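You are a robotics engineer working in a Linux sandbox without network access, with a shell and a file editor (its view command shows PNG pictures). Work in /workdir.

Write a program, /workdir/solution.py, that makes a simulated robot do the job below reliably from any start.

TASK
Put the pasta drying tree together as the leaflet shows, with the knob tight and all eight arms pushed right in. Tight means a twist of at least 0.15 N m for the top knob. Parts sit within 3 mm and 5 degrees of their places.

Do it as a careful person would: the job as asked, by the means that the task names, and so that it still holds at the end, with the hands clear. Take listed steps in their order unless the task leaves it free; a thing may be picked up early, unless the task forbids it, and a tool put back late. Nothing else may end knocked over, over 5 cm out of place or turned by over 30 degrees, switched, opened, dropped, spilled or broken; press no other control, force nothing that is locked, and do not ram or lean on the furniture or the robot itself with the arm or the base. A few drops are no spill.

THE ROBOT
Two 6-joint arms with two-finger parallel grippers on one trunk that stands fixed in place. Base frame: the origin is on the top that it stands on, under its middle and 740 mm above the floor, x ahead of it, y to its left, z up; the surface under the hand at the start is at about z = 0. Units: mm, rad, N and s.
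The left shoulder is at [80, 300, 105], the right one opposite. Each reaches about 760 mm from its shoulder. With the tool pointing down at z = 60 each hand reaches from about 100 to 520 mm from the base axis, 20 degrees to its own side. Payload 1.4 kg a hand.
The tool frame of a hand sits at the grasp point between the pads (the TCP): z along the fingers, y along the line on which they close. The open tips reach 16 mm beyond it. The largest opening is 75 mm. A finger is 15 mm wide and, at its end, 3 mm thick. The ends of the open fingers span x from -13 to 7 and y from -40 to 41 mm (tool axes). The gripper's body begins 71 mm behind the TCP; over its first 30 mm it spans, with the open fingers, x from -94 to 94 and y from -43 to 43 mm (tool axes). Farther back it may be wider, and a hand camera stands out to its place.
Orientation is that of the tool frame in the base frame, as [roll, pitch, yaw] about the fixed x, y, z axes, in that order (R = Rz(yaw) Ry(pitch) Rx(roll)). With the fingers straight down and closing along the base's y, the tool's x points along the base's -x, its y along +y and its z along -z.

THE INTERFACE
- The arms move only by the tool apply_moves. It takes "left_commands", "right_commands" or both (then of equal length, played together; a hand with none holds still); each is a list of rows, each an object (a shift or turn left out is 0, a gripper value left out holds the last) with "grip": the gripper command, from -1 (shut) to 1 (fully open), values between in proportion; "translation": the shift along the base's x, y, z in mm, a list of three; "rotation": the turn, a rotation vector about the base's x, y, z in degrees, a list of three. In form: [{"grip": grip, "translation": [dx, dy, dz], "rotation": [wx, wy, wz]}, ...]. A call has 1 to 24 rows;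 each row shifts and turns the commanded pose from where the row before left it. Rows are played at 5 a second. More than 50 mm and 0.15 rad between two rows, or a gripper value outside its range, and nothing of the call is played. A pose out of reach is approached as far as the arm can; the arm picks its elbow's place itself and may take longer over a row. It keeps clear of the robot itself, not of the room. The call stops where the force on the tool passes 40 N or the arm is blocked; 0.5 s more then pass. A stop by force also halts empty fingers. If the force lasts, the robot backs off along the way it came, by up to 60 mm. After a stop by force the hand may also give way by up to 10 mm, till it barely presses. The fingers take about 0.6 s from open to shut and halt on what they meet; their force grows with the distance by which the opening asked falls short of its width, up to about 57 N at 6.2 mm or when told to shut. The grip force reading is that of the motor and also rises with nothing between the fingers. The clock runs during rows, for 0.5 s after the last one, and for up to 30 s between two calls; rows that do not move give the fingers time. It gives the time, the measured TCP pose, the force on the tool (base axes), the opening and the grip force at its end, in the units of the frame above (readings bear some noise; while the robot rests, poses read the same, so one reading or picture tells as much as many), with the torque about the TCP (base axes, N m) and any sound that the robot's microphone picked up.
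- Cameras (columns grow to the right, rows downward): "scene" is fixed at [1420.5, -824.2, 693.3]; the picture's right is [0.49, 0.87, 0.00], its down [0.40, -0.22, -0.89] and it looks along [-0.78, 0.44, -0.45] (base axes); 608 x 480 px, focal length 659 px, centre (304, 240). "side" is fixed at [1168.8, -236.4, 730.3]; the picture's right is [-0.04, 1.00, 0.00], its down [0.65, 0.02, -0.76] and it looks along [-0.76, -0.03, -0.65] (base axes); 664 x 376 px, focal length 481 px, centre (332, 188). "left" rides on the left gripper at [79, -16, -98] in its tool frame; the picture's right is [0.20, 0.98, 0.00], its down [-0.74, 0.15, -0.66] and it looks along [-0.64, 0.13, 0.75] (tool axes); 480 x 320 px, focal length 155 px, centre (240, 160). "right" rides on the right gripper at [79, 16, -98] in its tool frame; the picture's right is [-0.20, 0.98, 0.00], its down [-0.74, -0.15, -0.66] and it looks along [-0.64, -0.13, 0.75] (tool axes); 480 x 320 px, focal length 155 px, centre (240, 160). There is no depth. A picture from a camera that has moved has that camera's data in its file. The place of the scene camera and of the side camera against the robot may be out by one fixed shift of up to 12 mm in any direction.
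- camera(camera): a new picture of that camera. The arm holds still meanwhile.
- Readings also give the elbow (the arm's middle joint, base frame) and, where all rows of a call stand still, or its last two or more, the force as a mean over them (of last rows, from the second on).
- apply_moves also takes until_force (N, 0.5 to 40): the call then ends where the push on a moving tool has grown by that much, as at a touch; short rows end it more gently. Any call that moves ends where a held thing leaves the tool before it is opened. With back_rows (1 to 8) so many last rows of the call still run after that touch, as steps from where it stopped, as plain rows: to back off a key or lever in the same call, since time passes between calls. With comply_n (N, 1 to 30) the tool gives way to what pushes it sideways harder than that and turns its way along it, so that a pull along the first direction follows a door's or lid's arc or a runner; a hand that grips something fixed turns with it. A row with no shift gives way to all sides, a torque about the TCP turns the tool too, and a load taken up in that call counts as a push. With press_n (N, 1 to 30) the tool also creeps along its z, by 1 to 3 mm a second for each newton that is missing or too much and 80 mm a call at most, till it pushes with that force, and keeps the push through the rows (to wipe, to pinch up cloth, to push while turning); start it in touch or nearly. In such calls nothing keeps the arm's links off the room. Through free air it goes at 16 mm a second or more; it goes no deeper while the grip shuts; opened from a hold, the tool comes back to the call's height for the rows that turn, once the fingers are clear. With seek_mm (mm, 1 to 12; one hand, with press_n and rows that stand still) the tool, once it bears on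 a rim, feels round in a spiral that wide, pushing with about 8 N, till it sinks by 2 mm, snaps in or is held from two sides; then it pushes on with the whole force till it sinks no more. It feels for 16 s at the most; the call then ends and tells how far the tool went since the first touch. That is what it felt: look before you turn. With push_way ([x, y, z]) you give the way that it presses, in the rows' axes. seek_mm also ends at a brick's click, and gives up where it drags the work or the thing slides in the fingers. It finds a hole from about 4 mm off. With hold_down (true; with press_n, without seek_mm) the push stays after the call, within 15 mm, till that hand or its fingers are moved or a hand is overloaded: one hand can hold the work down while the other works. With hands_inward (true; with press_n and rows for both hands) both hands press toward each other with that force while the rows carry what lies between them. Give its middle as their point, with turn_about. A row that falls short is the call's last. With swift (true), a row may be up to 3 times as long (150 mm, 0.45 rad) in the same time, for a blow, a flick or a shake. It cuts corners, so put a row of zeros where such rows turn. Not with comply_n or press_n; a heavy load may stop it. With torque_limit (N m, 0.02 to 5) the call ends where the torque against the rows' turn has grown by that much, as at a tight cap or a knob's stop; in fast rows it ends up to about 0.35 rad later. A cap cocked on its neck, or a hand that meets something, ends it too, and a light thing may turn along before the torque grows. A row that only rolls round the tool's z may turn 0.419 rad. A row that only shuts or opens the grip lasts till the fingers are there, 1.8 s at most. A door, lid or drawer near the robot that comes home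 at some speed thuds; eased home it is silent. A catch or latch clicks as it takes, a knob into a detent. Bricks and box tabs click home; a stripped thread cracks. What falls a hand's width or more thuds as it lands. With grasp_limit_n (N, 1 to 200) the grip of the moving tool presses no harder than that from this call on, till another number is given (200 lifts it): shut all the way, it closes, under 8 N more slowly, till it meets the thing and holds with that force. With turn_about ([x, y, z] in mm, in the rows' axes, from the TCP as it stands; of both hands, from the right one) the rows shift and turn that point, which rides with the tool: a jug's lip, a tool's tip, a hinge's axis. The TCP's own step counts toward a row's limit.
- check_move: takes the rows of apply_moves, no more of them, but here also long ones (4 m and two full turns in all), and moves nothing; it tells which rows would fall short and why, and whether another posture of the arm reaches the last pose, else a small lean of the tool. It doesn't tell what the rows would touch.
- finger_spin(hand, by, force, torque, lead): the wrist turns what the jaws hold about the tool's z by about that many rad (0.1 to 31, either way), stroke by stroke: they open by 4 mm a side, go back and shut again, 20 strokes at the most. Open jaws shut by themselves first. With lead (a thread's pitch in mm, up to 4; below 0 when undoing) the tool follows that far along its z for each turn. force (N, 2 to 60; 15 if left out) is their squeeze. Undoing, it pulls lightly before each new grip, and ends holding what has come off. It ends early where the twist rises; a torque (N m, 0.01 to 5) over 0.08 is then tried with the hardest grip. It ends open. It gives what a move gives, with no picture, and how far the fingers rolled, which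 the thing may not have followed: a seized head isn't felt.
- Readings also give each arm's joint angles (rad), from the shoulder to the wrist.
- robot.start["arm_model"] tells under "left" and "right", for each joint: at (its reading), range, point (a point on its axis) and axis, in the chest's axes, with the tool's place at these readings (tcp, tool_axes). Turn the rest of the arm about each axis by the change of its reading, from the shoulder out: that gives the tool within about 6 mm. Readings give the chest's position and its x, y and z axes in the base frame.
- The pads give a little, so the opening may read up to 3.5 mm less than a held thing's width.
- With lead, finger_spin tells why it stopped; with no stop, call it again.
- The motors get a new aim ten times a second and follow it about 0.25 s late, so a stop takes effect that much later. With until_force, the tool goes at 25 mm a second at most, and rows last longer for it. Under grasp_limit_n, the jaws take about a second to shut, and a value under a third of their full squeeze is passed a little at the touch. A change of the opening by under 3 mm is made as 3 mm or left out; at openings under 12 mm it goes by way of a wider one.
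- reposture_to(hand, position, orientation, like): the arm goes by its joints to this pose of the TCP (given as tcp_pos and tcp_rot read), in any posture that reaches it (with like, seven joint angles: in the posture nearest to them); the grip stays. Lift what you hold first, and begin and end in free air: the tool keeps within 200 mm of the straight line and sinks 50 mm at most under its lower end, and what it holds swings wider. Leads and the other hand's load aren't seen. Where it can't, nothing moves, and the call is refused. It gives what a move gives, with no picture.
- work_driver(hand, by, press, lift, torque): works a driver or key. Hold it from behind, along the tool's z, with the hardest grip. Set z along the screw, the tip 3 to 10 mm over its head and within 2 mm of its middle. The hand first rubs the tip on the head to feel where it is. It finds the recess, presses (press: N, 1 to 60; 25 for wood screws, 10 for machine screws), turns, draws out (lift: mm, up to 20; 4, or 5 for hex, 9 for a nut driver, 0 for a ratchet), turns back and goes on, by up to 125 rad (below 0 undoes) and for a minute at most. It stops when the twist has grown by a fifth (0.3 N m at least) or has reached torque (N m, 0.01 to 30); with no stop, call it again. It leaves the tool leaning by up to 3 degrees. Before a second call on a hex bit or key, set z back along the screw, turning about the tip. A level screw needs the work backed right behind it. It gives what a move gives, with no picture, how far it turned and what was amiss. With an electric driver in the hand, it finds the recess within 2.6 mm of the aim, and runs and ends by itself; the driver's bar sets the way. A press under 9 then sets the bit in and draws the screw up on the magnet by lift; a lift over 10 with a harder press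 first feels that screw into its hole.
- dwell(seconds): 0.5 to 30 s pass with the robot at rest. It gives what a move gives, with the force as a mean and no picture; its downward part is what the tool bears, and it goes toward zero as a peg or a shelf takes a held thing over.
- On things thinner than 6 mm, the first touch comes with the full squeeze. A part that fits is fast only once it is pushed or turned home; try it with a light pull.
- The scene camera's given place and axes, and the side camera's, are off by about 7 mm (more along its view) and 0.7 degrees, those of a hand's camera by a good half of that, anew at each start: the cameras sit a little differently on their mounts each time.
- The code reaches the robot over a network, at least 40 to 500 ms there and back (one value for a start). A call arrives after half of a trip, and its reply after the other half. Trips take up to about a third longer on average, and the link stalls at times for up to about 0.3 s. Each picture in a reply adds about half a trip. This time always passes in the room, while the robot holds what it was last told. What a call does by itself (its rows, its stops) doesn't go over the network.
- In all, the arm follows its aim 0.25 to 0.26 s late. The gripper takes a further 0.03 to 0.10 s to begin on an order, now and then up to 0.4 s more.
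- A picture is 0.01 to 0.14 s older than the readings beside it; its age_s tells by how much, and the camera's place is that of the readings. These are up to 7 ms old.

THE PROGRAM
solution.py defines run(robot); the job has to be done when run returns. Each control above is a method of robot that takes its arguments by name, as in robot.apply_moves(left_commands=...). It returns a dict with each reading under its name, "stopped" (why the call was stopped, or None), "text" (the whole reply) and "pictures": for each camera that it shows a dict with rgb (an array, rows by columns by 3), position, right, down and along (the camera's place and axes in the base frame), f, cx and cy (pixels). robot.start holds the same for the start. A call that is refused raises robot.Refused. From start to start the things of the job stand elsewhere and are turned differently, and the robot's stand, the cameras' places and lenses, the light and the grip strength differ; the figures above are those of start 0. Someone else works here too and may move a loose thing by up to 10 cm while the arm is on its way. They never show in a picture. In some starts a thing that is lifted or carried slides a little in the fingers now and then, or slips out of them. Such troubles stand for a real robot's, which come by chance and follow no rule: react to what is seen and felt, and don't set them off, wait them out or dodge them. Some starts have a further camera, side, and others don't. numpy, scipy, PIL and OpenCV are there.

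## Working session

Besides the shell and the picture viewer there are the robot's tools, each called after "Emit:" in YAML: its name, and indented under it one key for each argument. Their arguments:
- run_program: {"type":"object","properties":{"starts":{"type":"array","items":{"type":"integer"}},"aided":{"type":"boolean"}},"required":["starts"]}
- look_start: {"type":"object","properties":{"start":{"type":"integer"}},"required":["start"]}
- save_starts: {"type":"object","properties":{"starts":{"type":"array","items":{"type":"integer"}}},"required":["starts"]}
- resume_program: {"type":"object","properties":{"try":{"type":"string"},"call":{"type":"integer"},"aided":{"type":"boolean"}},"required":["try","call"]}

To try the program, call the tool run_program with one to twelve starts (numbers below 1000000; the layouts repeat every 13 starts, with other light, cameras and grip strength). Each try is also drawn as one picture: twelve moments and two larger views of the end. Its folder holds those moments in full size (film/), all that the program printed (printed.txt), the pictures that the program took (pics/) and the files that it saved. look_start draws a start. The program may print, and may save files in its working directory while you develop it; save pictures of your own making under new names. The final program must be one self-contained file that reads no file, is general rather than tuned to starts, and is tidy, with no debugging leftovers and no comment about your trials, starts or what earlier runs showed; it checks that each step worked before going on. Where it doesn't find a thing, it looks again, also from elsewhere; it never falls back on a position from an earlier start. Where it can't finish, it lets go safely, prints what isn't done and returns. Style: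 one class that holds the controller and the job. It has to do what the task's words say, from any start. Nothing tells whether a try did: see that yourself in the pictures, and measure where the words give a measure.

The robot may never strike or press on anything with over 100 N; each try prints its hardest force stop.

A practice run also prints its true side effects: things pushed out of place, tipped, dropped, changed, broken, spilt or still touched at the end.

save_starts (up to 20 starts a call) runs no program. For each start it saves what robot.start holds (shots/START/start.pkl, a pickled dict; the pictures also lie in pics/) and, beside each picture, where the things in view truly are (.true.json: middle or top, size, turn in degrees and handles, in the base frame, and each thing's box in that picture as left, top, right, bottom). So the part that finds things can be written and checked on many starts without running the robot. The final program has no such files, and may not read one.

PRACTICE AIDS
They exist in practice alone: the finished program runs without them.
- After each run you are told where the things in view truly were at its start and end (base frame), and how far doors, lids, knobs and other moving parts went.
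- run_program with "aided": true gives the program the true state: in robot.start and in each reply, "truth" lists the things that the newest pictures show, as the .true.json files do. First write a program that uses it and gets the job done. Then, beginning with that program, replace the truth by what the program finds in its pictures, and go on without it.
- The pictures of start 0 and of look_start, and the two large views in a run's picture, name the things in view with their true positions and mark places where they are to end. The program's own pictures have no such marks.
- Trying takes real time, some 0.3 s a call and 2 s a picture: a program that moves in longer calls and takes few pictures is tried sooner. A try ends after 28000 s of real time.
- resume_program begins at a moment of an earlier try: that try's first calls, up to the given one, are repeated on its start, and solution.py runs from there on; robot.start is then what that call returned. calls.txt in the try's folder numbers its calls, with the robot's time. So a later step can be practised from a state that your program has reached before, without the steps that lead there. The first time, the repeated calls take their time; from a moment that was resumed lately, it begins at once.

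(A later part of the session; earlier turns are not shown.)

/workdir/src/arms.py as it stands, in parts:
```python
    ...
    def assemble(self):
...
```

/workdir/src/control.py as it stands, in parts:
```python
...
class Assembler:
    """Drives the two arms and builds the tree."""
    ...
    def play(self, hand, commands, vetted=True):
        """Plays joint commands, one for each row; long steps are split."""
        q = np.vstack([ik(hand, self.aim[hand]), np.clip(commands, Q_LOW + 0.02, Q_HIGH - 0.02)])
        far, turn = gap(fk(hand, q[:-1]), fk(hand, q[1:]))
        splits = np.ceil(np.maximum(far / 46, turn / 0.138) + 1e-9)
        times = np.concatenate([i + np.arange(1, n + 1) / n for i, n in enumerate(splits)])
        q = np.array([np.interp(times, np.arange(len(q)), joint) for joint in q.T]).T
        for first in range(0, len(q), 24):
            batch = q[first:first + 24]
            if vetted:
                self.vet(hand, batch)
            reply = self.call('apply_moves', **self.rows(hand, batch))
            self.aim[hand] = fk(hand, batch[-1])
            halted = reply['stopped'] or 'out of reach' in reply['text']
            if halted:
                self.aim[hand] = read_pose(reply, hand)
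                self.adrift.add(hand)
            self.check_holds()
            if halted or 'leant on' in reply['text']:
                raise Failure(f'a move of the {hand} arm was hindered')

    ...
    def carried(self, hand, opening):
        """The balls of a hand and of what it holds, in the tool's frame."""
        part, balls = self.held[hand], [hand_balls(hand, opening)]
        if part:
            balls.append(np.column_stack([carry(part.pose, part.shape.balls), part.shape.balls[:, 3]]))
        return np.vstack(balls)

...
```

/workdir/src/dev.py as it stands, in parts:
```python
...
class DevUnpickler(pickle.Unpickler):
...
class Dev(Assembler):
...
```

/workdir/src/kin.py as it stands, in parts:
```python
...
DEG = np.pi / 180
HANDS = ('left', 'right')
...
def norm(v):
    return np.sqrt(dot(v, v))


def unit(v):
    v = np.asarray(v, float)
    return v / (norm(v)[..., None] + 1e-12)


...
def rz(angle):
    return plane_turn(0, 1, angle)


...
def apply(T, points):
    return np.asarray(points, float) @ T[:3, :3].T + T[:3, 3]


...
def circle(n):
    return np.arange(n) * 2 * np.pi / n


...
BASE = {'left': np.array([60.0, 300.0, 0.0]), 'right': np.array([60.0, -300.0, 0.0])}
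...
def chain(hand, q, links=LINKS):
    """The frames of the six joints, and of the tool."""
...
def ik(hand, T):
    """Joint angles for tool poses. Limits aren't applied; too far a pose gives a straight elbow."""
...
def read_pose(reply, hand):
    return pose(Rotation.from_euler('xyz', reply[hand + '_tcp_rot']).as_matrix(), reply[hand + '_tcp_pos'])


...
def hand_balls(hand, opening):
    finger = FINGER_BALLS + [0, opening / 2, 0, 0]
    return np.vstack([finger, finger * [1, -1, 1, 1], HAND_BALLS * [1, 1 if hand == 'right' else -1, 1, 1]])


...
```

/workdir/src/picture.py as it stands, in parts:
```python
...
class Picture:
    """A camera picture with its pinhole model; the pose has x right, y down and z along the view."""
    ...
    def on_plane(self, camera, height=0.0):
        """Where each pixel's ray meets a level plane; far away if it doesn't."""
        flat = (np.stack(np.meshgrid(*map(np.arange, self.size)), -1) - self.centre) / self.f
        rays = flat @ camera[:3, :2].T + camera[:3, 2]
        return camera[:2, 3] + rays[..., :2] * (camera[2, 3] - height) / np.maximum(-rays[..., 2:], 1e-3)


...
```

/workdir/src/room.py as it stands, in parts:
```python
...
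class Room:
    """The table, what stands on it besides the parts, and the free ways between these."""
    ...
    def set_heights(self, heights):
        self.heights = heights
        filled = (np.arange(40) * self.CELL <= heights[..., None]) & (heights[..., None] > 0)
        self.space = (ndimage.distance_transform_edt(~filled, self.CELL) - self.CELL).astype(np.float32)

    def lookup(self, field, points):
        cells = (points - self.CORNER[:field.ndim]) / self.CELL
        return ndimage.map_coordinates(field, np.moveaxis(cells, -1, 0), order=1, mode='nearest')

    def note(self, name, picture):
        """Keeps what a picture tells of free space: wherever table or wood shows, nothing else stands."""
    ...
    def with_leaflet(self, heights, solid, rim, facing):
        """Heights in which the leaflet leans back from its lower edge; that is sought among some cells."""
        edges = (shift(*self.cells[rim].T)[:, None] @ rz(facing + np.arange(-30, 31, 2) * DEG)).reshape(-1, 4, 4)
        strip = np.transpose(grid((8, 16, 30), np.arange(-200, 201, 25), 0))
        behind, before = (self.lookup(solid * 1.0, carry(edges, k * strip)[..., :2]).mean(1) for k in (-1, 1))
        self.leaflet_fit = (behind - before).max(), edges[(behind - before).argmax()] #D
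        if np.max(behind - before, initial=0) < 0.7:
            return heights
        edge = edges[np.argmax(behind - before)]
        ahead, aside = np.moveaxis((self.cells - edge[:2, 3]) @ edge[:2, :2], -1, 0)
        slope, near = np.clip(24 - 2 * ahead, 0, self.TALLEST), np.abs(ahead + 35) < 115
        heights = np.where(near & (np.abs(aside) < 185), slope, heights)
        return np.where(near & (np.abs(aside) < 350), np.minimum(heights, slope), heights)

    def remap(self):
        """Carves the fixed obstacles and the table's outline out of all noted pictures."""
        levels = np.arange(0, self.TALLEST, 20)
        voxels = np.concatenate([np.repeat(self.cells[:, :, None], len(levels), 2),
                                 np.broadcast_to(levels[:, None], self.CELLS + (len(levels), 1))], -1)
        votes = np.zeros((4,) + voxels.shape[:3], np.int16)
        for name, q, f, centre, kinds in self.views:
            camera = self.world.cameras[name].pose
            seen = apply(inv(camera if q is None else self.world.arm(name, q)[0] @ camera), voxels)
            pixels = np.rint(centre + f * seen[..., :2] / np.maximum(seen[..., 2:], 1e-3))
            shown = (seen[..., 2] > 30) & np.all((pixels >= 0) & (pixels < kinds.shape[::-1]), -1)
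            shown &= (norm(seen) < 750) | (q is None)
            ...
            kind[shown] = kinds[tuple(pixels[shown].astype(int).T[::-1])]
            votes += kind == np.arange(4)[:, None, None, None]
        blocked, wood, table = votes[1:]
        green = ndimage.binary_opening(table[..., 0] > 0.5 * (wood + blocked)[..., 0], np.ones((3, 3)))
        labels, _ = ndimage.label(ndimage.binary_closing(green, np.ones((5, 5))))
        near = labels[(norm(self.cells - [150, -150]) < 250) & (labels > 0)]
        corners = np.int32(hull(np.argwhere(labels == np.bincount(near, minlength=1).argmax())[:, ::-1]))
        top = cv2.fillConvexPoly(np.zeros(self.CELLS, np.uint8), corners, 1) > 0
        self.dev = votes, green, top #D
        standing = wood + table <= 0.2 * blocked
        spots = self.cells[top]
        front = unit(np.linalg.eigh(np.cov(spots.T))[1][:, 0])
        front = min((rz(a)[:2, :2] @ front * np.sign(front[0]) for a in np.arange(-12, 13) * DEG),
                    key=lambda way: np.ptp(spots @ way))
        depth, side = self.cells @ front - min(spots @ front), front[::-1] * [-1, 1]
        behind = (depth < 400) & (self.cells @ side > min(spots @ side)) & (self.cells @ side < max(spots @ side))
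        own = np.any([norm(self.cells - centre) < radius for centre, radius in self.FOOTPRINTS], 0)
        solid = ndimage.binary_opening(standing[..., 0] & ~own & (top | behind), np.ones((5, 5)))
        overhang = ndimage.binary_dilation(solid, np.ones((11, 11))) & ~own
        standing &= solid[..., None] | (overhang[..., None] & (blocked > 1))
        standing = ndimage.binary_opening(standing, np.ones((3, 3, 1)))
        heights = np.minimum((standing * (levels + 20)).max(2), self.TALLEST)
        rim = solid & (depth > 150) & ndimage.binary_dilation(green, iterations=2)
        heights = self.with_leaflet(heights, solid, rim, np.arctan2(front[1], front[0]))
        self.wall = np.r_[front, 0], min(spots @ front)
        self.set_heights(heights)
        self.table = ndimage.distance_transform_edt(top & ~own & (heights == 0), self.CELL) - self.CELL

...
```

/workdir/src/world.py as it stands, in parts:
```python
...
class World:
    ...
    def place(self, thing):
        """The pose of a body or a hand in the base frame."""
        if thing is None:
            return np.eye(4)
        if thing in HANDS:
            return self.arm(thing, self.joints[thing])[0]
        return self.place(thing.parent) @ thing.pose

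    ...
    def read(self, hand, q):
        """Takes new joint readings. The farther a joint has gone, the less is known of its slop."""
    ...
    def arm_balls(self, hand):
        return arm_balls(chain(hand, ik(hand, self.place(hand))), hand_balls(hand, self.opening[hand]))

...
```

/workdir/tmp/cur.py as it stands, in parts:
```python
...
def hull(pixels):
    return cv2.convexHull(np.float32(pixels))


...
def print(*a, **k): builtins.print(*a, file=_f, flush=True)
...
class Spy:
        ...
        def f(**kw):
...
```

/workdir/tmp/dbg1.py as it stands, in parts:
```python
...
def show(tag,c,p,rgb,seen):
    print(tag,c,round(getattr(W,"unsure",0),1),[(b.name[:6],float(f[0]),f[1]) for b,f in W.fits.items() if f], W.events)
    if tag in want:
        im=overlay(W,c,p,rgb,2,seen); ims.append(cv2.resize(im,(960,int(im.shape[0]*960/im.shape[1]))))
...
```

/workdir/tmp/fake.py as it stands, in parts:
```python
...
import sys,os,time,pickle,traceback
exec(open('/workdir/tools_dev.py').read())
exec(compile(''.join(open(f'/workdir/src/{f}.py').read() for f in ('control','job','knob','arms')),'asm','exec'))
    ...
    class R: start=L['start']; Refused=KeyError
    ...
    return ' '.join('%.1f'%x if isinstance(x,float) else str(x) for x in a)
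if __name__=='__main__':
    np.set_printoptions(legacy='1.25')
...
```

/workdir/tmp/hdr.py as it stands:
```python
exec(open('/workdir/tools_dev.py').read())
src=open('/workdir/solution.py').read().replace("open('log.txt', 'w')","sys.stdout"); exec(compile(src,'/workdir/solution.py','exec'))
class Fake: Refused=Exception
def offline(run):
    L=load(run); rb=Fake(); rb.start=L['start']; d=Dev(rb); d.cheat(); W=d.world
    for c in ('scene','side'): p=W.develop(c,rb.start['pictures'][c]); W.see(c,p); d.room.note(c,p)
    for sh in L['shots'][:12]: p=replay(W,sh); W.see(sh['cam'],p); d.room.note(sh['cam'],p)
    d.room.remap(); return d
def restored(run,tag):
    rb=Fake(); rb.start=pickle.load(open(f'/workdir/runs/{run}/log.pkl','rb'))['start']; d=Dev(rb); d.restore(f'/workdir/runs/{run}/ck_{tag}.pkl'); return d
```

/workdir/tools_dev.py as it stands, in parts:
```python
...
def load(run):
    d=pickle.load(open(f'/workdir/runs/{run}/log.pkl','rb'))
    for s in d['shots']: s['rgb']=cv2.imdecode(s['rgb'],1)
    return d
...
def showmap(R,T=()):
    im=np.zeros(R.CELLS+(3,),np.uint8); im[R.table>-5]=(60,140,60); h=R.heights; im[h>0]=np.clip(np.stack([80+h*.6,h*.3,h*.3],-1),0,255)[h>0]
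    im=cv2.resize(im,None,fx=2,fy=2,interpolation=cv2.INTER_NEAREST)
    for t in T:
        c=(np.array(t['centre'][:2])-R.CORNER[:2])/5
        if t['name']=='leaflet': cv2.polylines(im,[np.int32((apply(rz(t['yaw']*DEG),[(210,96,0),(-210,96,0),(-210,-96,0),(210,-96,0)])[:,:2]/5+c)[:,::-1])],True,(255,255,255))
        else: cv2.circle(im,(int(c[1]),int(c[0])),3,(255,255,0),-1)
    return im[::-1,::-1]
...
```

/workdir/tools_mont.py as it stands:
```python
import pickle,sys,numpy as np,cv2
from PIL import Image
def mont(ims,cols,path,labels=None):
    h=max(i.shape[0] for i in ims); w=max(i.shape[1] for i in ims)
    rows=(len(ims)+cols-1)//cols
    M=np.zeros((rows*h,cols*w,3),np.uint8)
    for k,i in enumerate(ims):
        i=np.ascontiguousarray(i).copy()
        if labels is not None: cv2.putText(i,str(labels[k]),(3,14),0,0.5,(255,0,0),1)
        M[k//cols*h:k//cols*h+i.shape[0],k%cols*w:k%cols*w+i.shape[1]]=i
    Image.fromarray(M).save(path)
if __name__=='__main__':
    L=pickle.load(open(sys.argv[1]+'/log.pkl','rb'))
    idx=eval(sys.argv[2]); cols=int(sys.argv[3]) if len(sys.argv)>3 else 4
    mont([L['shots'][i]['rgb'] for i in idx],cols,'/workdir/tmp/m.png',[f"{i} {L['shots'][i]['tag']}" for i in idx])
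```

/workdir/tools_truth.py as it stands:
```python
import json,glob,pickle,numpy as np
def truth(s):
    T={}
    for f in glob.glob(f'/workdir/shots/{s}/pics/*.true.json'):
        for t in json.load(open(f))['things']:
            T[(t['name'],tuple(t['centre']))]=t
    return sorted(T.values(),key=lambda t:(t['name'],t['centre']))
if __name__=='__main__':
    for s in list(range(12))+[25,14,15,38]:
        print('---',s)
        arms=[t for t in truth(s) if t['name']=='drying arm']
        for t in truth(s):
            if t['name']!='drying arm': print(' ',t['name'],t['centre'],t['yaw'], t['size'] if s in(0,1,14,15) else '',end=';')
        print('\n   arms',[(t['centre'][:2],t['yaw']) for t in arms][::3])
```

View /workdir/tmp/m.png

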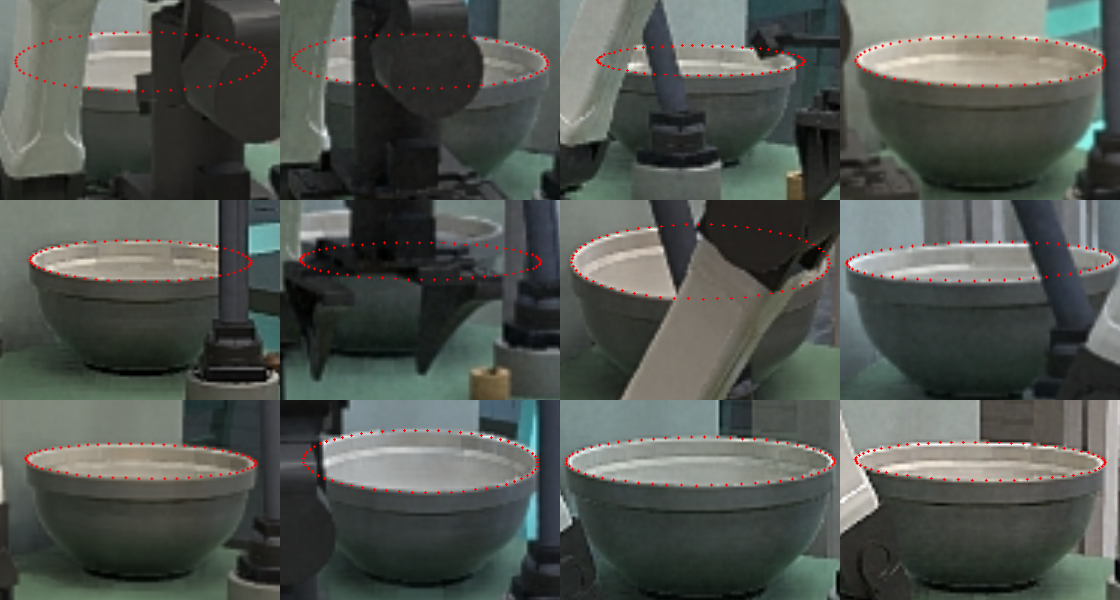

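```bash
cd /workdir
cat > tmp/votes.py <<'E'
import sys; sys.argv=sys.argv[:1]
__name__='x'; exec(open('/workdir/tmp/fake.py').read()); sv=surveyed
out={}
for s in (0,1,2,3,4,5,6,7,8,9,10,11,25):
    d=sv(s); out['s%d'%s]=(s,d.room.dev[0],[(p.name,d.world.place(p)) for p in d.world.parts])
pickle.dump(out,open('tmp/votes_a.pkl','wb'))
E
cat > tmp/votes2.py <<'E'
exec(open('/workdir/tmp/hdr.py').read()); import glob
out={}
for s in (14,16,17,18,19,20,21,22,23,24,25,26):
    rn=f'038_start{s}'; cks=sorted(int(f.split('_')[-1][:-4]) for f in glob.glob(f'runs/{rn}/ck_*')); n=0
    for ck in (cks[0],cks[-1] if s!=25 else 768):
        d=restored(rn,ck); R=d.room
        if len(R.views)>n+2:
            R.remap(); out['r%d%s'%(s,'+%d'%(len(R.views)-n) if n else '')]=(s,R.dev[0],[(p.name,d.world.place(p)) for p in d.world.parts]); n=len(R.views)
pickle.dump(out,open('tmp/votes_b.pkl','wb')); builtins.print(list(out))
E
(timeout 570 ./py tmp/votes.py &  timeout 570 ./py tmp/votes2.py; wait) 2>&1 | tail
```

```text
['r14', 'r16', 'r17', 'r18', 'r19', 'r19+4', 'r20', 'r21', 'r22', 'r23', 'r23+4', 'r24', 'r25', 'r25+40', 'r26']
```

```bash
cd /workdir && cat > tmp/carve.py <<'E'
exec(open('/workdir/tools_dev.py').read())
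D={**pickle.load(open('tmp/votes_a.pkl','rb')),**pickle.load(open('tmp/votes_b.pkl','rb'))}
R=Room(None,None); levels=np.arange(0,R.TALLEST,20)
def carve(self,votes,low=1,over=11,mode=0):
        blocked, wood, table = votes[1:]
        green = ndimage.binary_opening(table[..., 0] > 0.5 * (wood + blocked)[..., 0], np.ones((3, 3)))
        labels, _ = ndimage.label(ndimage.binary_closing(green, np.ones((5, 5))))
        near = labels[(norm(self.cells - [150, -150]) < 250) & (labels > 0)]
        corners = np.int32(hull(np.argwhere(labels == np.bincount(near, minlength=1).argmax())[:, ::-1]))
        top = cv2.fillConvexPoly(np.zeros(self.CELLS, np.uint8), corners, 1) > 0
        standing = wood + table <= 0.2 * blocked
        spots = self.cells[top]
        front = unit(np.linalg.eigh(np.cov(spots.T))[1][:, 0])
        front = min((rz(a)[:2, :2] @ front * np.sign(front[0]) for a in np.arange(-12, 13) * DEG), key=lambda way: np.ptp(spots @ way))
        depth, side = self.cells @ front - min(spots @ front), front[::-1] * [-1, 1]
        behind = (depth < 400) & (self.cells @ side > min(spots @ side)) & (self.cells @ side < max(spots @ side))
        own = np.any([norm(self.cells - centre) < radius for centre, radius in self.FOOTPRINTS], 0)
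        solid = ndimage.binary_opening(standing[..., 0] & ~own & (top | behind), np.ones((5, 5)))
        body = solid | ndimage.binary_opening((standing&(blocked>1))[..., :low].any(2) & ~own & (top | behind), np.ones((5, 5)))
        overhang = ndimage.binary_dilation(body, np.ones((over, over))) & ~own
        standing &= solid[..., None] | (overhang[..., None] & (blocked > 1))
        standing = ndimage.binary_opening(standing, np.ones((3, 3, 1)))
        heights = np.minimum((standing * (levels + 20)).max(2), self.TALLEST)
        rim = solid & (depth > 150) & ndimage.binary_dilation(green, iterations=2)
        heights = self.with_leaflet(heights, solid, rim, np.arctan2(front[1], front[0]))
        self.wall = np.r_[front, 0], min(spots @ front)
        self.set_heights(heights)
        self.table = ndimage.distance_transform_edt(top & ~own & (heights == 0), self.CELL) - self.CELL
def bowl(s): return np.array([-135,205.]) if s%13 in (4,8,9) else np.array([-243,-95.])
def report(k,show=None,**kw):
    s,votes,parts=D[k]; carve(R,votes,**kw); b=bowl(s)
    P=np.r_[b,125]+129*rz(circle(60))[:,:3,0]
    miss=np.minimum(R.lookup(R.space,P),P@R.wall[0]-R.wall[1]).max()
    near=min((R.lookup(R.space,(apply(T,SH[n].middle)*[1,1,0]+[0,0,150])[None])[0],n) for n,T in parts if T[2,3]<60) if any(T[2,3]<60 for n,T in parts) else (0,'')
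    if show is not None:
        im=showmap(R,truth(s)).copy()[::-1,::-1].copy(); c=(b-R.CORNER[:2])/5; cv2.circle(im,(int(c[1]),int(c[0])),26,(255,255,255)); im=im[::-1,::-1].copy(); cv2.putText(im,k,(5,20),0,.7,(255,255,255)); show.append(im)
    return '%3.0f/%3.0f%s'%(miss,near[0],near[1][:2])
if __name__=='__main__':
  for k in D: print(k.ljust(7),' | '.join(report(k,**kw) for kw in (dict(),dict(over=21),dict(over=29),dict(low=4),dict(low=5),dict(low=6))))
E
timeout 570 ./py tmp/carve.py
```

```text
Traceback (most recent call last):
  File "/workdir/tmp/carve.py", line 39, in <module>
    for k in D: print(k.ljust(7),' | '.join(report(k,**kw) for kw in (dict(),dict(over=21),dict(over=29),dict(low=4),dict(low=5),dict(low=6))))
                                 ~~~~~~~~~~^^^^^^^^^^^^^^^^^^^^^^^^^^^^^^^^^^^^^^^^^^^^^^^^^^^^^^^^^^^^^^^^^^^^^^^^^^^^^^^^^^^^^^^^^^^^^^^^^^^
  File "/workdir/tmp/carve.py", line 39, in <genexpr>
    for k in D: print(k.ljust(7),' | '.join(report(k,**kw) for kw in (dict(),dict(over=21),dict(over=29),dict(low=4),dict(low=5),dict(low=6))))
                                            ~~~~~~^^^^^^^^
  File "/workdir/tmp/carve.py", line 34, in report
    near=min((R.lookup(R.space,(apply(T,SH[n].middle)*[1,1,0]+[0,0,150])[None])[0],n) for n,T in parts if T[2,3]<60) if any(T[2,3]<60 for n,T in parts) else (0,'')
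         ~~~^^^^^^^^^^^^^^^^^^^^^^^^^^^^^^^^^^^^^^^^^^^^^^^^^^^^^^^^^^^^^^^^^^^^^^^^^^^^^^^^^^^^^^^^^^^^^^^^^^^^^^^^
  File "/workdir/tmp/carve.py", line 34, in <genexpr>
    near=min((R.lookup(R.space,(apply(T,SH[n].middle)*[1,1,0]+[0,0,150])[None])[0],n) for n,T in parts if T[2,3]<60) if any(T[2,3]<60 for n,T in parts) else (0,'')
                                        ^^
NameError: name 'SH' is not defined
```

```bash
cd /workdir && sed -i "s/(apply(T,SH\[n\].middle)\*\[1,1,0\]/(T[:3,3]*[1,1,0]/" tmp/carve.py; timeout 570 ./py tmp/carve.py
```

```text
s0       96/114lo |  46/ 98lo |   6/ 73lo | -10/105lo | -10/ 35kn | -10/ 35kn
s1      155/117da | 100/117da |  54/101pa |   0/110kn |   0/ 13kn |   0/  6kn
s2       36/139kn |   1/ 88kn |   1/ 48kn |   1/ 58kn |   1/ 51kn |   1/ 30kn
s3       26/176da | -10/ 48da | -10/ 48da | -10/ 52da | -10/ 48da | -10/ 48da
s4       54/142co |  54/  7da |  54/ -5da |  54/ 15da |  54/  5da |  54/  1da
s5       76/ 83kn |  26/ 33kn | -10/ -7kn | -10/  7kn | -10/ -1kn | -10/-10kn
s6       93/-10kn |  39/-10kn |   4/-10co |   4/-10kn |   4/-10kn |   4/-10kn
s7       25/153co |  -1/ 98co |  -1/ 83lo |  -1/128co |  -1/108co |  -1/108co
s8       28/125kn |  28/ -4da |  28/-10da |  28/ -4da |  28/-10da |  28/-10da
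s9       28/128co |  28/ -8pa |  28/-10pa |  28/  3pa |  28/ -7pa |  28/-10pa
s10      26/ 27kn | -10/-10kn | -10/-10kn | -10/ 27kn | -10/ 10kn | -10/ -3kn
s11     142/ 69kn |  70/ 20kn |  22/-10kn |   3/ 20kn |   3/ -1kn |   3/ -1kn
s25      35/121do |   1/ 68do |   1/ 28do |   1/ 16kn |   1/ 16kn |   1/ 16kn
r14      92/117da |  36/ 91pa |  13/ 68pa |  13/114da |  13/  5kn |  13/  5kn
r16     149/173da |  91/ 50da |  50/ 50da |  23/ 57da |  23/ 50da |  23/ 50da
r17      34/142co |  28/ 13da |  28/-10da |  28/ -7da |  28/-10da |  28/-10da
r18      46/133pa |  -4/133pa |  -6/ 66kn |  -6/ 30kn |  -6/ -1kn |  -6/-10kn
r19      51/-10kn |   1/-10kn | -10/-10co | -10/-10kn | -10/-10kn | -10/-10kn
r19+4    46/324ra |  24/246po |  12/219ra |  12/200ra |  12/181ra |  12/173ra
r20       6/164lo |   5/126co |   5/ 86co |   5/116co |   5/106co |   5/ 96co
r21      34/134kn |  28/ -6da |  28/-10da |  28/ 14da |  28/  3da |  28/ -6da
r22      44/137co |  28/ -7pa |  28/-10pa |  28/ -7pa |  28/-10pa |  28/-10pa
r23      26/102kn |  -5/ 52kn |  -5/ 12kn |  -5/ 24kn |  -5/ 10kn |  -5/ -3kn
r23+4    31/250lo |  -3/225lo |  -3/215ra |  -3/184ra |  -3/163ra |  -3/150ra
r24     126/ 87kn |  76/ 29kn |  36/-10kn |   0/ -1kn |   0/-10kn |   0/-10kn
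r25      44/121do |  -5/ 68do |  -5/ 28do |  -5/ 15kn |  -5/ 15kn |  -5/ 15kn
r25+40   36/244do | -10/225kn | -10/172kn | -10/208kn | -10/185kn | -10/167kn
r26      28/117da |  28/117da |  28/117da |  28/ 47kn |  28/ 35kn |  28/ 24kn
```

```bash
cd /workdir && cat > tmp/c2.py <<'E'
__name__='x'; exec(open('/workdir/tmp/carve.py').read())
ims=[]
for k in ('s1','s4','s9','s11','s25','r16','r17','r22','r24','r26','r19+4','r25+40'): report(k,ims,low=4)
cv2.imwrite('tmp/m.png',np.vstack([np.hstack(ims[i:i+4]) for i in (0,4,8)])[...,::-1])
# nearest approach of the arms to the true bowl in run 038
for s in (14,16,17,18,19,20,21,22,23,24,25,26):
    L=pickle.load(open(f'runs/038_start{s}/log.pkl','rb')); best=(999,)
    for h in HANDS:
        rows=[(n,r) for n,name,r in L['log'] if name=='apply_moves']; q=np.array([ik(h,read_pose(r,h)) for n,r in rows])
        c,rad=arm_balls(chain(h,q),hand_balls(h,60)); rr=norm(c[...,:2]-bowl(s)); z=c[...,2]
        dist=np.where(z>125,np.hypot(np.maximum(rr-129,0),z-125),np.hypot(rr,125-z)-129)-rad; i=dist.min(1).argmin()
        best=min(best,(round(dist.min()),h,rows[i][0],dist[i].argmin()))
    print(s,best)
E
timeout 570 ./py tmp/c2.py
```

```text
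14 (84, 'right', 313, np.int64(63))
16 (130, 'right', 53, np.int64(21))
17 (27, 'left', 951, np.int64(64))
18 (121, 'right', 243, np.int64(18))
19 (39, 'left', 359, np.int64(3))
20 (133, 'right', 261, np.int64(21))
21 (29, 'left', 696, np.int64(64))
22 (26, 'left', 1256, np.int64(64))
23 (130, 'right', 351, np.int64(0))
24 (-67, 'right', 304, np.int64(63))
25 (123, 'left', 847, np.int64(63))
26 (75, 'right', 551, np.int64(63))
```

View /workdir/tmp/m.png

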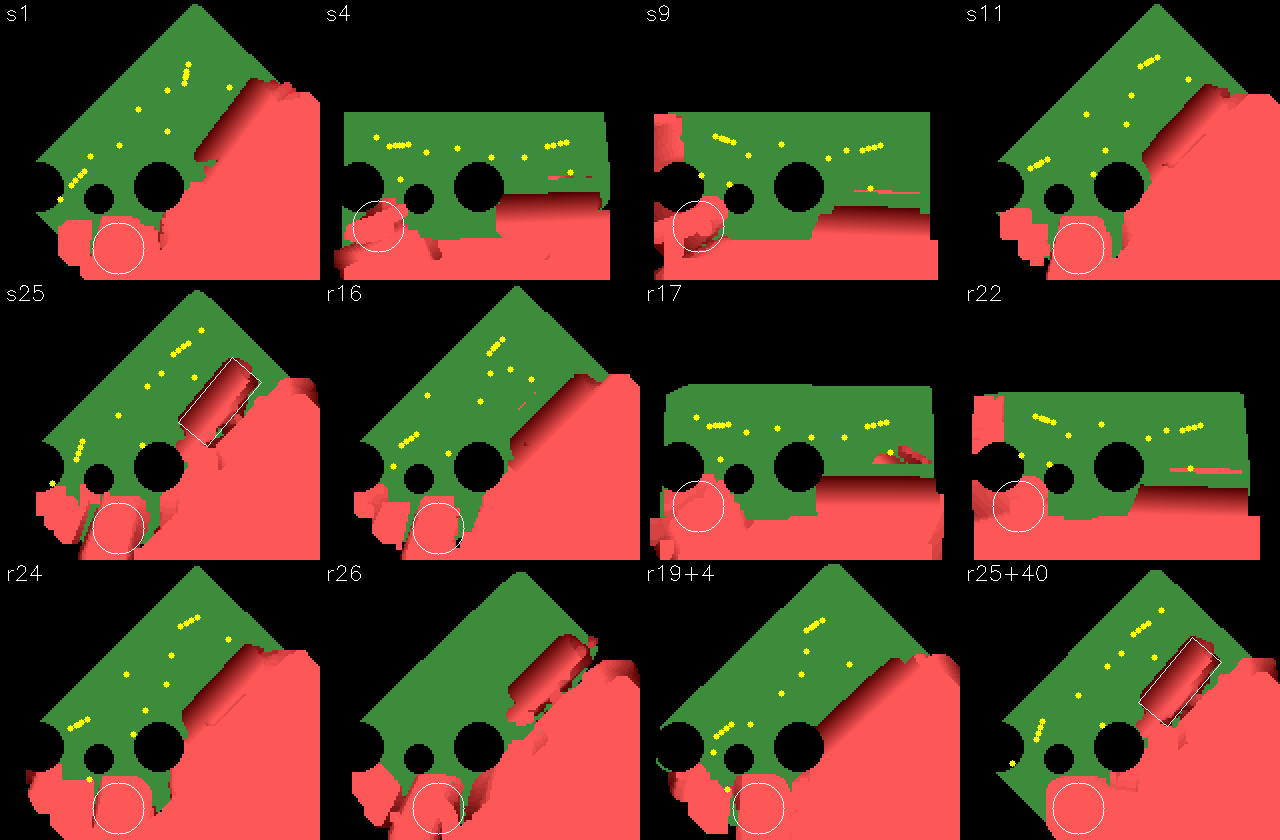

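```bash
cd /workdir && python3 - <<'E'
p='src/room.py'; s=open(p).read()
s=s.replace('''        behind = (depth < 400) & (self.cells @ side > min(spots @ side)) & (self.cells @ side < max(spots @ side))
''','''        inside = np.minimum(self.cells @ side - min(spots @ side), max(spots @ side) - self.cells @ side)
        behind = (depth < 400) & (inside > 0)
''')
s=s.replace('''        overhang = ndimage.binary_dilation(solid, np.ones((11, 11))) & ~own
''','''        # A glossy thing mirrors the table at its foot, and shows only higher up.
        glossy = (standing & (blocked > 1))[..., :4].any(2) & ~own & behind & (inside > 70)
        overhang = ndimage.binary_dilation(solid | ndimage.binary_opening(glossy, np.ones((5, 5))), np.ones((11, 11))) & ~own
''')
s=s.replace("np.abs(ahead + 35) < 115","np.abs(ahead + 5) < 145")
s=s.replace('''    def remap(self):
        """Carves the fixed obstacles and the table's outline out of all noted pictures."""
        levels = np.arange(0, self.TALLEST, 20)
''','''    def votes(self, levels):
        """For each cell and level, how many noted pictures show it blocked, before wood and before the table."""
''')
s=s.replace('''        blocked, wood, table = votes[1:]
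''','''        return votes[1:]

    def remap(self):
        """Carves the fixed obstacles and the table's outline out of all noted pictures."""
        levels = np.arange(0, self.TALLEST, 20)
        blocked, wood, table = self.votes(levels)
''')
s=s.replace("        self.dev = votes, green, top #D\n","")
open(p,'w').write(s)
E
cat > tmp/carve.py <<'E'
exec(open('/workdir/tools_dev.py').read())
D={**pickle.load(open('tmp/votes_a.pkl','rb')),**pickle.load(open('tmp/votes_b.pkl','rb'))}
R=Room(None,None)
def bowl(s): return np.array([-135,205.]) if s%13 in (4,8,9) else np.array([-243,-95.])
ims=[]
for k,(s,votes,parts) in D.items():
    R.votes=lambda l:votes[1:]; R.remap(); b=bowl(s); P=np.r_[b,125]+129*rz(circle(60))[:,:3,0]; P=P[norm(P-BASE['left']-[0,0,125])>135]
    miss=np.minimum(R.lookup(R.space,P),P@R.wall[0]-R.wall[1]).max()
    im=showmap(R,truth(s)).copy()[::-1,::-1].copy(); c=(b-R.CORNER[:2])/5; cv2.circle(im,(int(c[1]),int(c[0])),26,(255,255,255)); im=im[::-1,::-1].copy(); cv2.putText(im,'%s miss %.0f'%(k,miss),(5,20),0,.7,(255,255,255)); ims.append(cv2.resize(im,None,fx=.75,fy=.75,interpolation=cv2.INTER_AREA))
cv2.imwrite('tmp/m.png',np.vstack([np.hstack(ims[i:i+7]) for i in range(0,28,7)])[...,::-1])
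E
./py tmp/carve.py; grep -n "def covered" -A22 src/world.py
```

```text
225:    def covered(self, name, picture):
226-        """The pixels in which the robot sees itself."""
227-        coarse = np.stack(np.meshgrid(*[np.arange(0, n, 4) for n in picture.size]), -1)
228-        rays = unit(np.concatenate([coarse - picture.centre, np.full(coarse.shape[:2] + (1,), picture.f)], -1))
229-        mask = self.screen(name, self.parts)(3000 * rays.reshape(-1, 3)).reshape(coarse.shape[:2])
230-        return cv2.resize(np.uint8(mask), None, fx=4, fy=4)[:picture.size[1], :picture.size[0]] > 0
231-
232-    def develop(self, name, shot):
233-        """Makes a picture ready for matching, and takes the arm's readings from it. Until a camera has had a good
234-        look at the table, the least red tone just in front of the robot is taken for the table's."""
235-        picture = Picture(shot)
236-        if name in HANDS:
237-            self.read(name, ik(name, picture.pose @ inv(self.mounts[name])))
238-        count, tones = self.table_tones.get(name, (1000, (-0.19, -0.17, 4.8)))
239-        if count < 15000:
240-            near = norm(picture.on_plane(self.place(self.cameras[name])) - [170, -170]) < 270
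241-            shown = picture.tones[near & ~self.covered(name, picture) & (picture.tones[..., 2] > 3.7)]
242-            table = shown[shown[:, 0] < np.percentile(shown[:, 0], 25) + 0.05] if len(shown) else shown
243-            if len(table) > count:
244-                self.table_tones[name] = count, tones = len(table), np.median(table, 0)
245-        picture.classify(tones)
246-        return picture
247-
```

View /workdir/tmp/m.png

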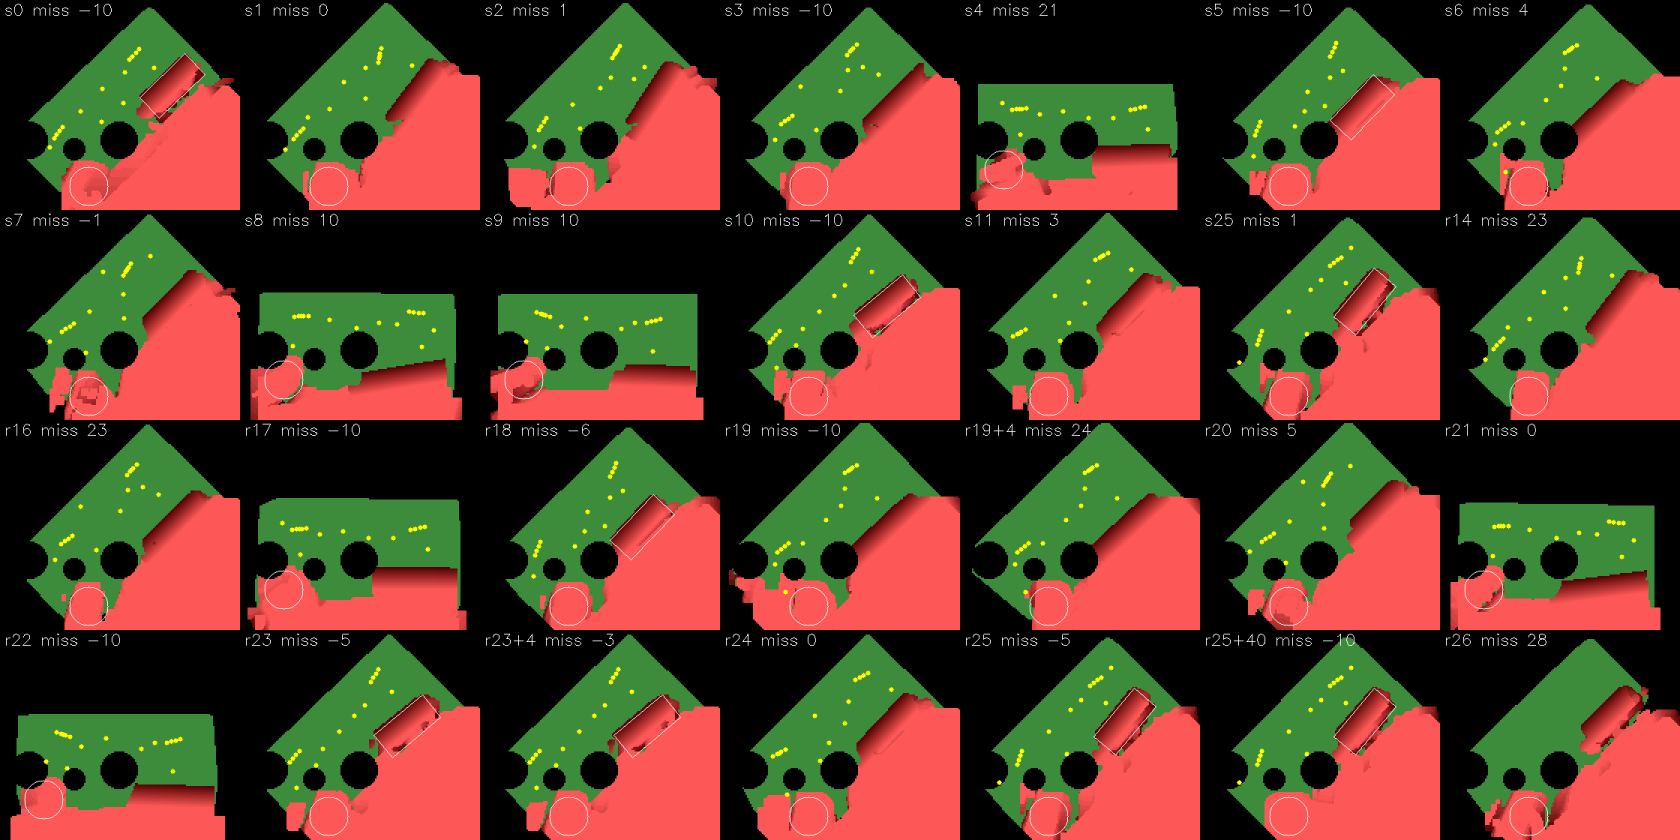

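```bash
cd /workdir && sed -n 60,100p tmp/fake.py; sed -n 150,218p src/arms.py
```

```text
        return c
def brief(a):
    if a[0]=='FETCH': return f"{a[1]}:{a[3][0]}{a[2][6:]}"+(f"/{a[4][7:]}" if a[5] else '')
    if a[0]=='site': return 'site %d %d %d'%a[2:5]+str([n[0] for n in a[5] if n[1]>.5])
    if a[0]=='chart': return 'c'+a[1][0]
    if a[0]=='PAIR': return 'P%s%d<%d %s'%(a[1][0][0],a[1][1],a[2],'%d'%a[4].max())
    return ' '.join('%.1f'%x if isinstance(x,float) else str(x) for x in a)
if __name__=='__main__':
    np.set_printoptions(legacy='1.25')
    for s in [int(a) for a in sys.argv[1:] if a!='-v'] or (0,1,2,3,4,5,6,7,8,9,10,11,25):
        t0=time.time(); Fake.verbose='-v' in sys.argv; d=surveyed(s); d.out=[]
        try: d.assemble()
        except Exception: traceback.print_exc()
        print('==',s,'cpu %.0f robot %.0f'%(time.time()-t0,d.t),' | '.join(map(brief,d.out)),flush=True)
            self.say('CHECK', socket, seen[dowel], dowel.misses, '%.1f' % self.depth(socket, dowel), self.truth_in(world.part[socket[0]], self.SOCKETS[socket[1]])) #D
            gone = not seen[dowel] and dowel.misses > 1
            if gone or self.depth(socket, dowel) < self.DEPTH - 3:
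                self.arms[socket], dowel.fitted = None, False
            if gone:
                world.lose(dowel)
        self.checked = True

    # ------------------------------------------------------------ the job

    def todo(self):
        """The steps that aren't done yet, in the leaflet's order."""
        part = self.world.part
        steps = [('look over the table', self.explored, self.explore),
                 ('lay the lower foot', part['lower foot'].fitted, self.lay_foot)]
        steps += [(f'fit the {name}', part[name].fitted, self.start_knob if name == 'knob' else partial(self.fit, name))
                  for name in self.JOINTS]
        steps += [('tighten the knob', self.tight, self.tighten)]
        steps += [(f'push in arm {i + 1}', i < sum(map(bool, self.arms.values())), self.add_arm) for i in range(8)]
        steps += [('check the arms', self.checked, self.check_arms)]
        return [(name, step) for name, done, step in steps if not done]

    def recover(self):
        """Gets the arms out of the way after a failure, and takes a fresh look."""
        world = self.world
        if self.working:
            self.room.shunned[self.working[0]].append(self.working[1])
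        self.call('dwell', seconds=1)
        with suppress(Failure):
            self.check_holds()
        if self.explored:
            for hand in HANDS:
                with suppress(Failure):
                    self.park(hand)
            self.look(*world.cameras)

    def finish(self):
        """Puts down what is still held and draws both arms back."""
        for hand in HANDS if self.explored else ():
            for _ in range(3):
                with suppress(Failure):
                    if self.held[hand]:
                        self.put(hand, self.spots(self.held[hand], 400))
                    self.park(hand)
                    break

    def assemble(self):
        tries, failure = Counter(), None
        while (todo := self.todo()) and tries[todo[0][0]] < self.TRIES:
            name, step = todo[0]
            tries[name] += 1
            self.say('STEP', name, tries[name]) #D
            try:
                if failure:
                    self.recover()
                self.working = None
                step()
                self.room.forgive()
                failure = None
            except Failure as error:
                failure = error
                self.say('FAILURE', error) #D
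        self.finish()
        if todo:
            print(f"Not done: {', '.join(name for name, _ in todo)}." + (f' At the last try {failure}.' * bool(failure)))


def run(robot):
    Assembler(robot).assemble()
```

```bash
cd /workdir && cat > tmp/fk2.py <<'E'
"""fk2.py [-v] RUN[:step text]... : dry run of one step from a real checkpoint, with synthetic scouting pictures"""
import sys; ARGS=sys.argv[1:]; __name__='x'
exec(open('/workdir/tmp/fake.py').read())
exec(open('/workdir/src/dev.py').read().split('class DevPickler')[1].join(['class DevPickler','']).split('class Dev(')[0])
np.set_printoptions(legacy='1.25',precision=1,suppress=True)
def bowl(s): return np.array([-135,205.]) if s%13 in (4,8,9) else np.array([-243,-95.])
def to_bowl(c,b):
    rr=norm(c[...,:2]-b); z=c[...,2]; return np.where(z>125,np.hypot(np.maximum(rr-129,0),z-125),np.hypot(rr*.98,(125-z)*.9)-127)
class F2(Fake):
    TRIES=4; nearest=999
    scout=Assembler.scout
    def play(self,hand,commands,vetted=True):
        c,rad=arm_balls(chain(hand,np.array(commands)),self.carried(hand,self.world.opening[hand])); self.nearest=min(self.nearest,(to_bowl(c,self.b)-rad).min())
        super().play(hand,commands,vetted)
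    def chart(self,c):
        W=self.world; C=W.place(W.cameras[c]); shot=dict(rgb=np.zeros((320,480,3)),f=155.,cx=240,cy=160,right=C[:3,0],down=C[:3,1],along=C[:3,2],position=C[:3,3]); p=Picture(shot)
        g=p.on_plane(C); ang=0 if self.b[0]>-200 else 45*DEG; X=(g-self.b)@rz(ang)[:2,:2]
        table=(X[...,0]>-160)&(X[...,0]<440)&(X[...,1]<180)&(X[...,1]>-1100)&~((X[...,1]<-450)&(X[...,1]>-900)&(X[...,0]<120))
        for z in range(35,126,10): table&=norm(p.on_plane(C,z)-self.b)>np.sqrt(max(129**2-((125-z)*.9)**2,0))
        p.colours=dict(table=table*1.,wood=0.*table,robot=0.*table); self.room.note(c,p); return super().chart(c)
    def todo(self): return [t for t in super().todo() if t[0]==self.only]
    def finish(self): pass
for a in [a for a in ARGS if a!='-v']:
    rn,_,step=a.partition(':'); step=step or 'fit the knob'; rn=rn if '_' in rn else '038_start'+rn; t0=time.time()
    ck=int([l for l in open(f'runs/{rn}/log.txt') if 'STEP '+step+' 1' in l][0].split()[0][1:])
    class R: start=pickle.load(open(f'/workdir/runs/{rn}/log.pkl','rb'))['start']; Refused=KeyError
    d=F2(R); d.verbose='-v' in ARGS; fresh=d.world; state,n=DevUnpickler(open(f'runs/{rn}/ck_{ck}.pkl','rb')).load(); d.__dict__.update(state)
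    for x,y in zip(d.world.bodies,fresh.bodies): x.shape=y.shape
    d.room.views=[(*v[:4],cv2.imdecode(v[4],0)) for v in d.room.views][:14 if 'side' in d.world.cameras else 12]; d.room.remap(); d.out=[]; d.only=step; d.b=bowl(int(rn.split('start')[1]))
    k=d.world.place(d.world.part['knob'])[:2,3]
    try: d.assemble()
    except Exception: traceback.print_exc()
    print('==',rn,k,'cpu %.0f robot %.0f bowl %.0f'%(time.time()-t0,d.t,d.nearest),' | '.join(map(brief,d.out)),flush=True)
E
(timeout 570 ./py tmp/fk2.py 25 19 17 21 23 18 > tmp/o1.txt 2>&1 & timeout 570 ./py tmp/fk2.py 24 14 22 20 26 16 > tmp/o2.txt 2>&1; wait); cat tmp/o1.txt tmp/o2.txt | cut -c1-600
```

```text
== 038_start25 [-19.7 237.8] cpu 54 robot 128 bowl 133 knob:l inf/inf | cl | cl | cl | cl | knob:l inf/18.5 | knob:r 1.9 | first turn 11
== 038_start19 [-145.6   60.4] cpu 42 robot 77 bowl 44 knob:l inf/inf | cl | cl | cl | cl | knob:l 11.6 | first turn 9
== 038_start17 [308.9 220.7] cpu 3 robot 61 bowl 41 knob:r 3.1 | first turn 11
== 038_start21 [ 92.3 149.1] cpu 5 robot 55 bowl 45 knob:r 2.6 | first turn 11
== 038_start23 [-46.7 124.6] cpu 3 robot 62 bowl 133 knob:r 11.5 | first turn 13
== 038_start18 [-51.4 141.4] cpu 18 robot 92 bowl 122 knob:r 15.2/8.1 | knob:r 1.9 | first turn 12
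Not done: fit the knob. At the last try the knob can't be turned as it is held.
== 038_start24 [-100.4   51.6] cpu 75 robot 68 bowl 55 knob:l inf/inf | cl | cl | cl | cl | knob:l inf/inf | cl | cl | cl | cl | knob:l 13.8 | first turn 4 | FAILURE the knob can't be turned as it is held | first turn 4 | FAILURE the knob can't be turned as it is held | first turn 4 | FAILURE the knob can't be turned as it is held | first turn 4 | FAILURE the knob can't be turned as it is held
== 038_start14 [  2.5 198.4] cpu 44 robot 87 bowl 136 knob:l inf/18.3 | knob:r 1.9 | first turn 12
== 038_start22 [120.7 192.3] cpu 5 robot 65 bowl 32 knob:r 13.7 | first turn 13
== 038_start20 [130.8 171.7] cpu 5 robot 55 bowl 173 knob:r 11.0 | first turn 13
== 038_start26 [ 23.9 173.4] cpu 9 robot 90 bowl 79 knob:l inf/8.4 | knob:r 1.7 | first turn 12
== 038_start16 [ 61.2 129. ] cpu 5 robot 56 bowl 171 knob:r 1.7 | first turn 12
```

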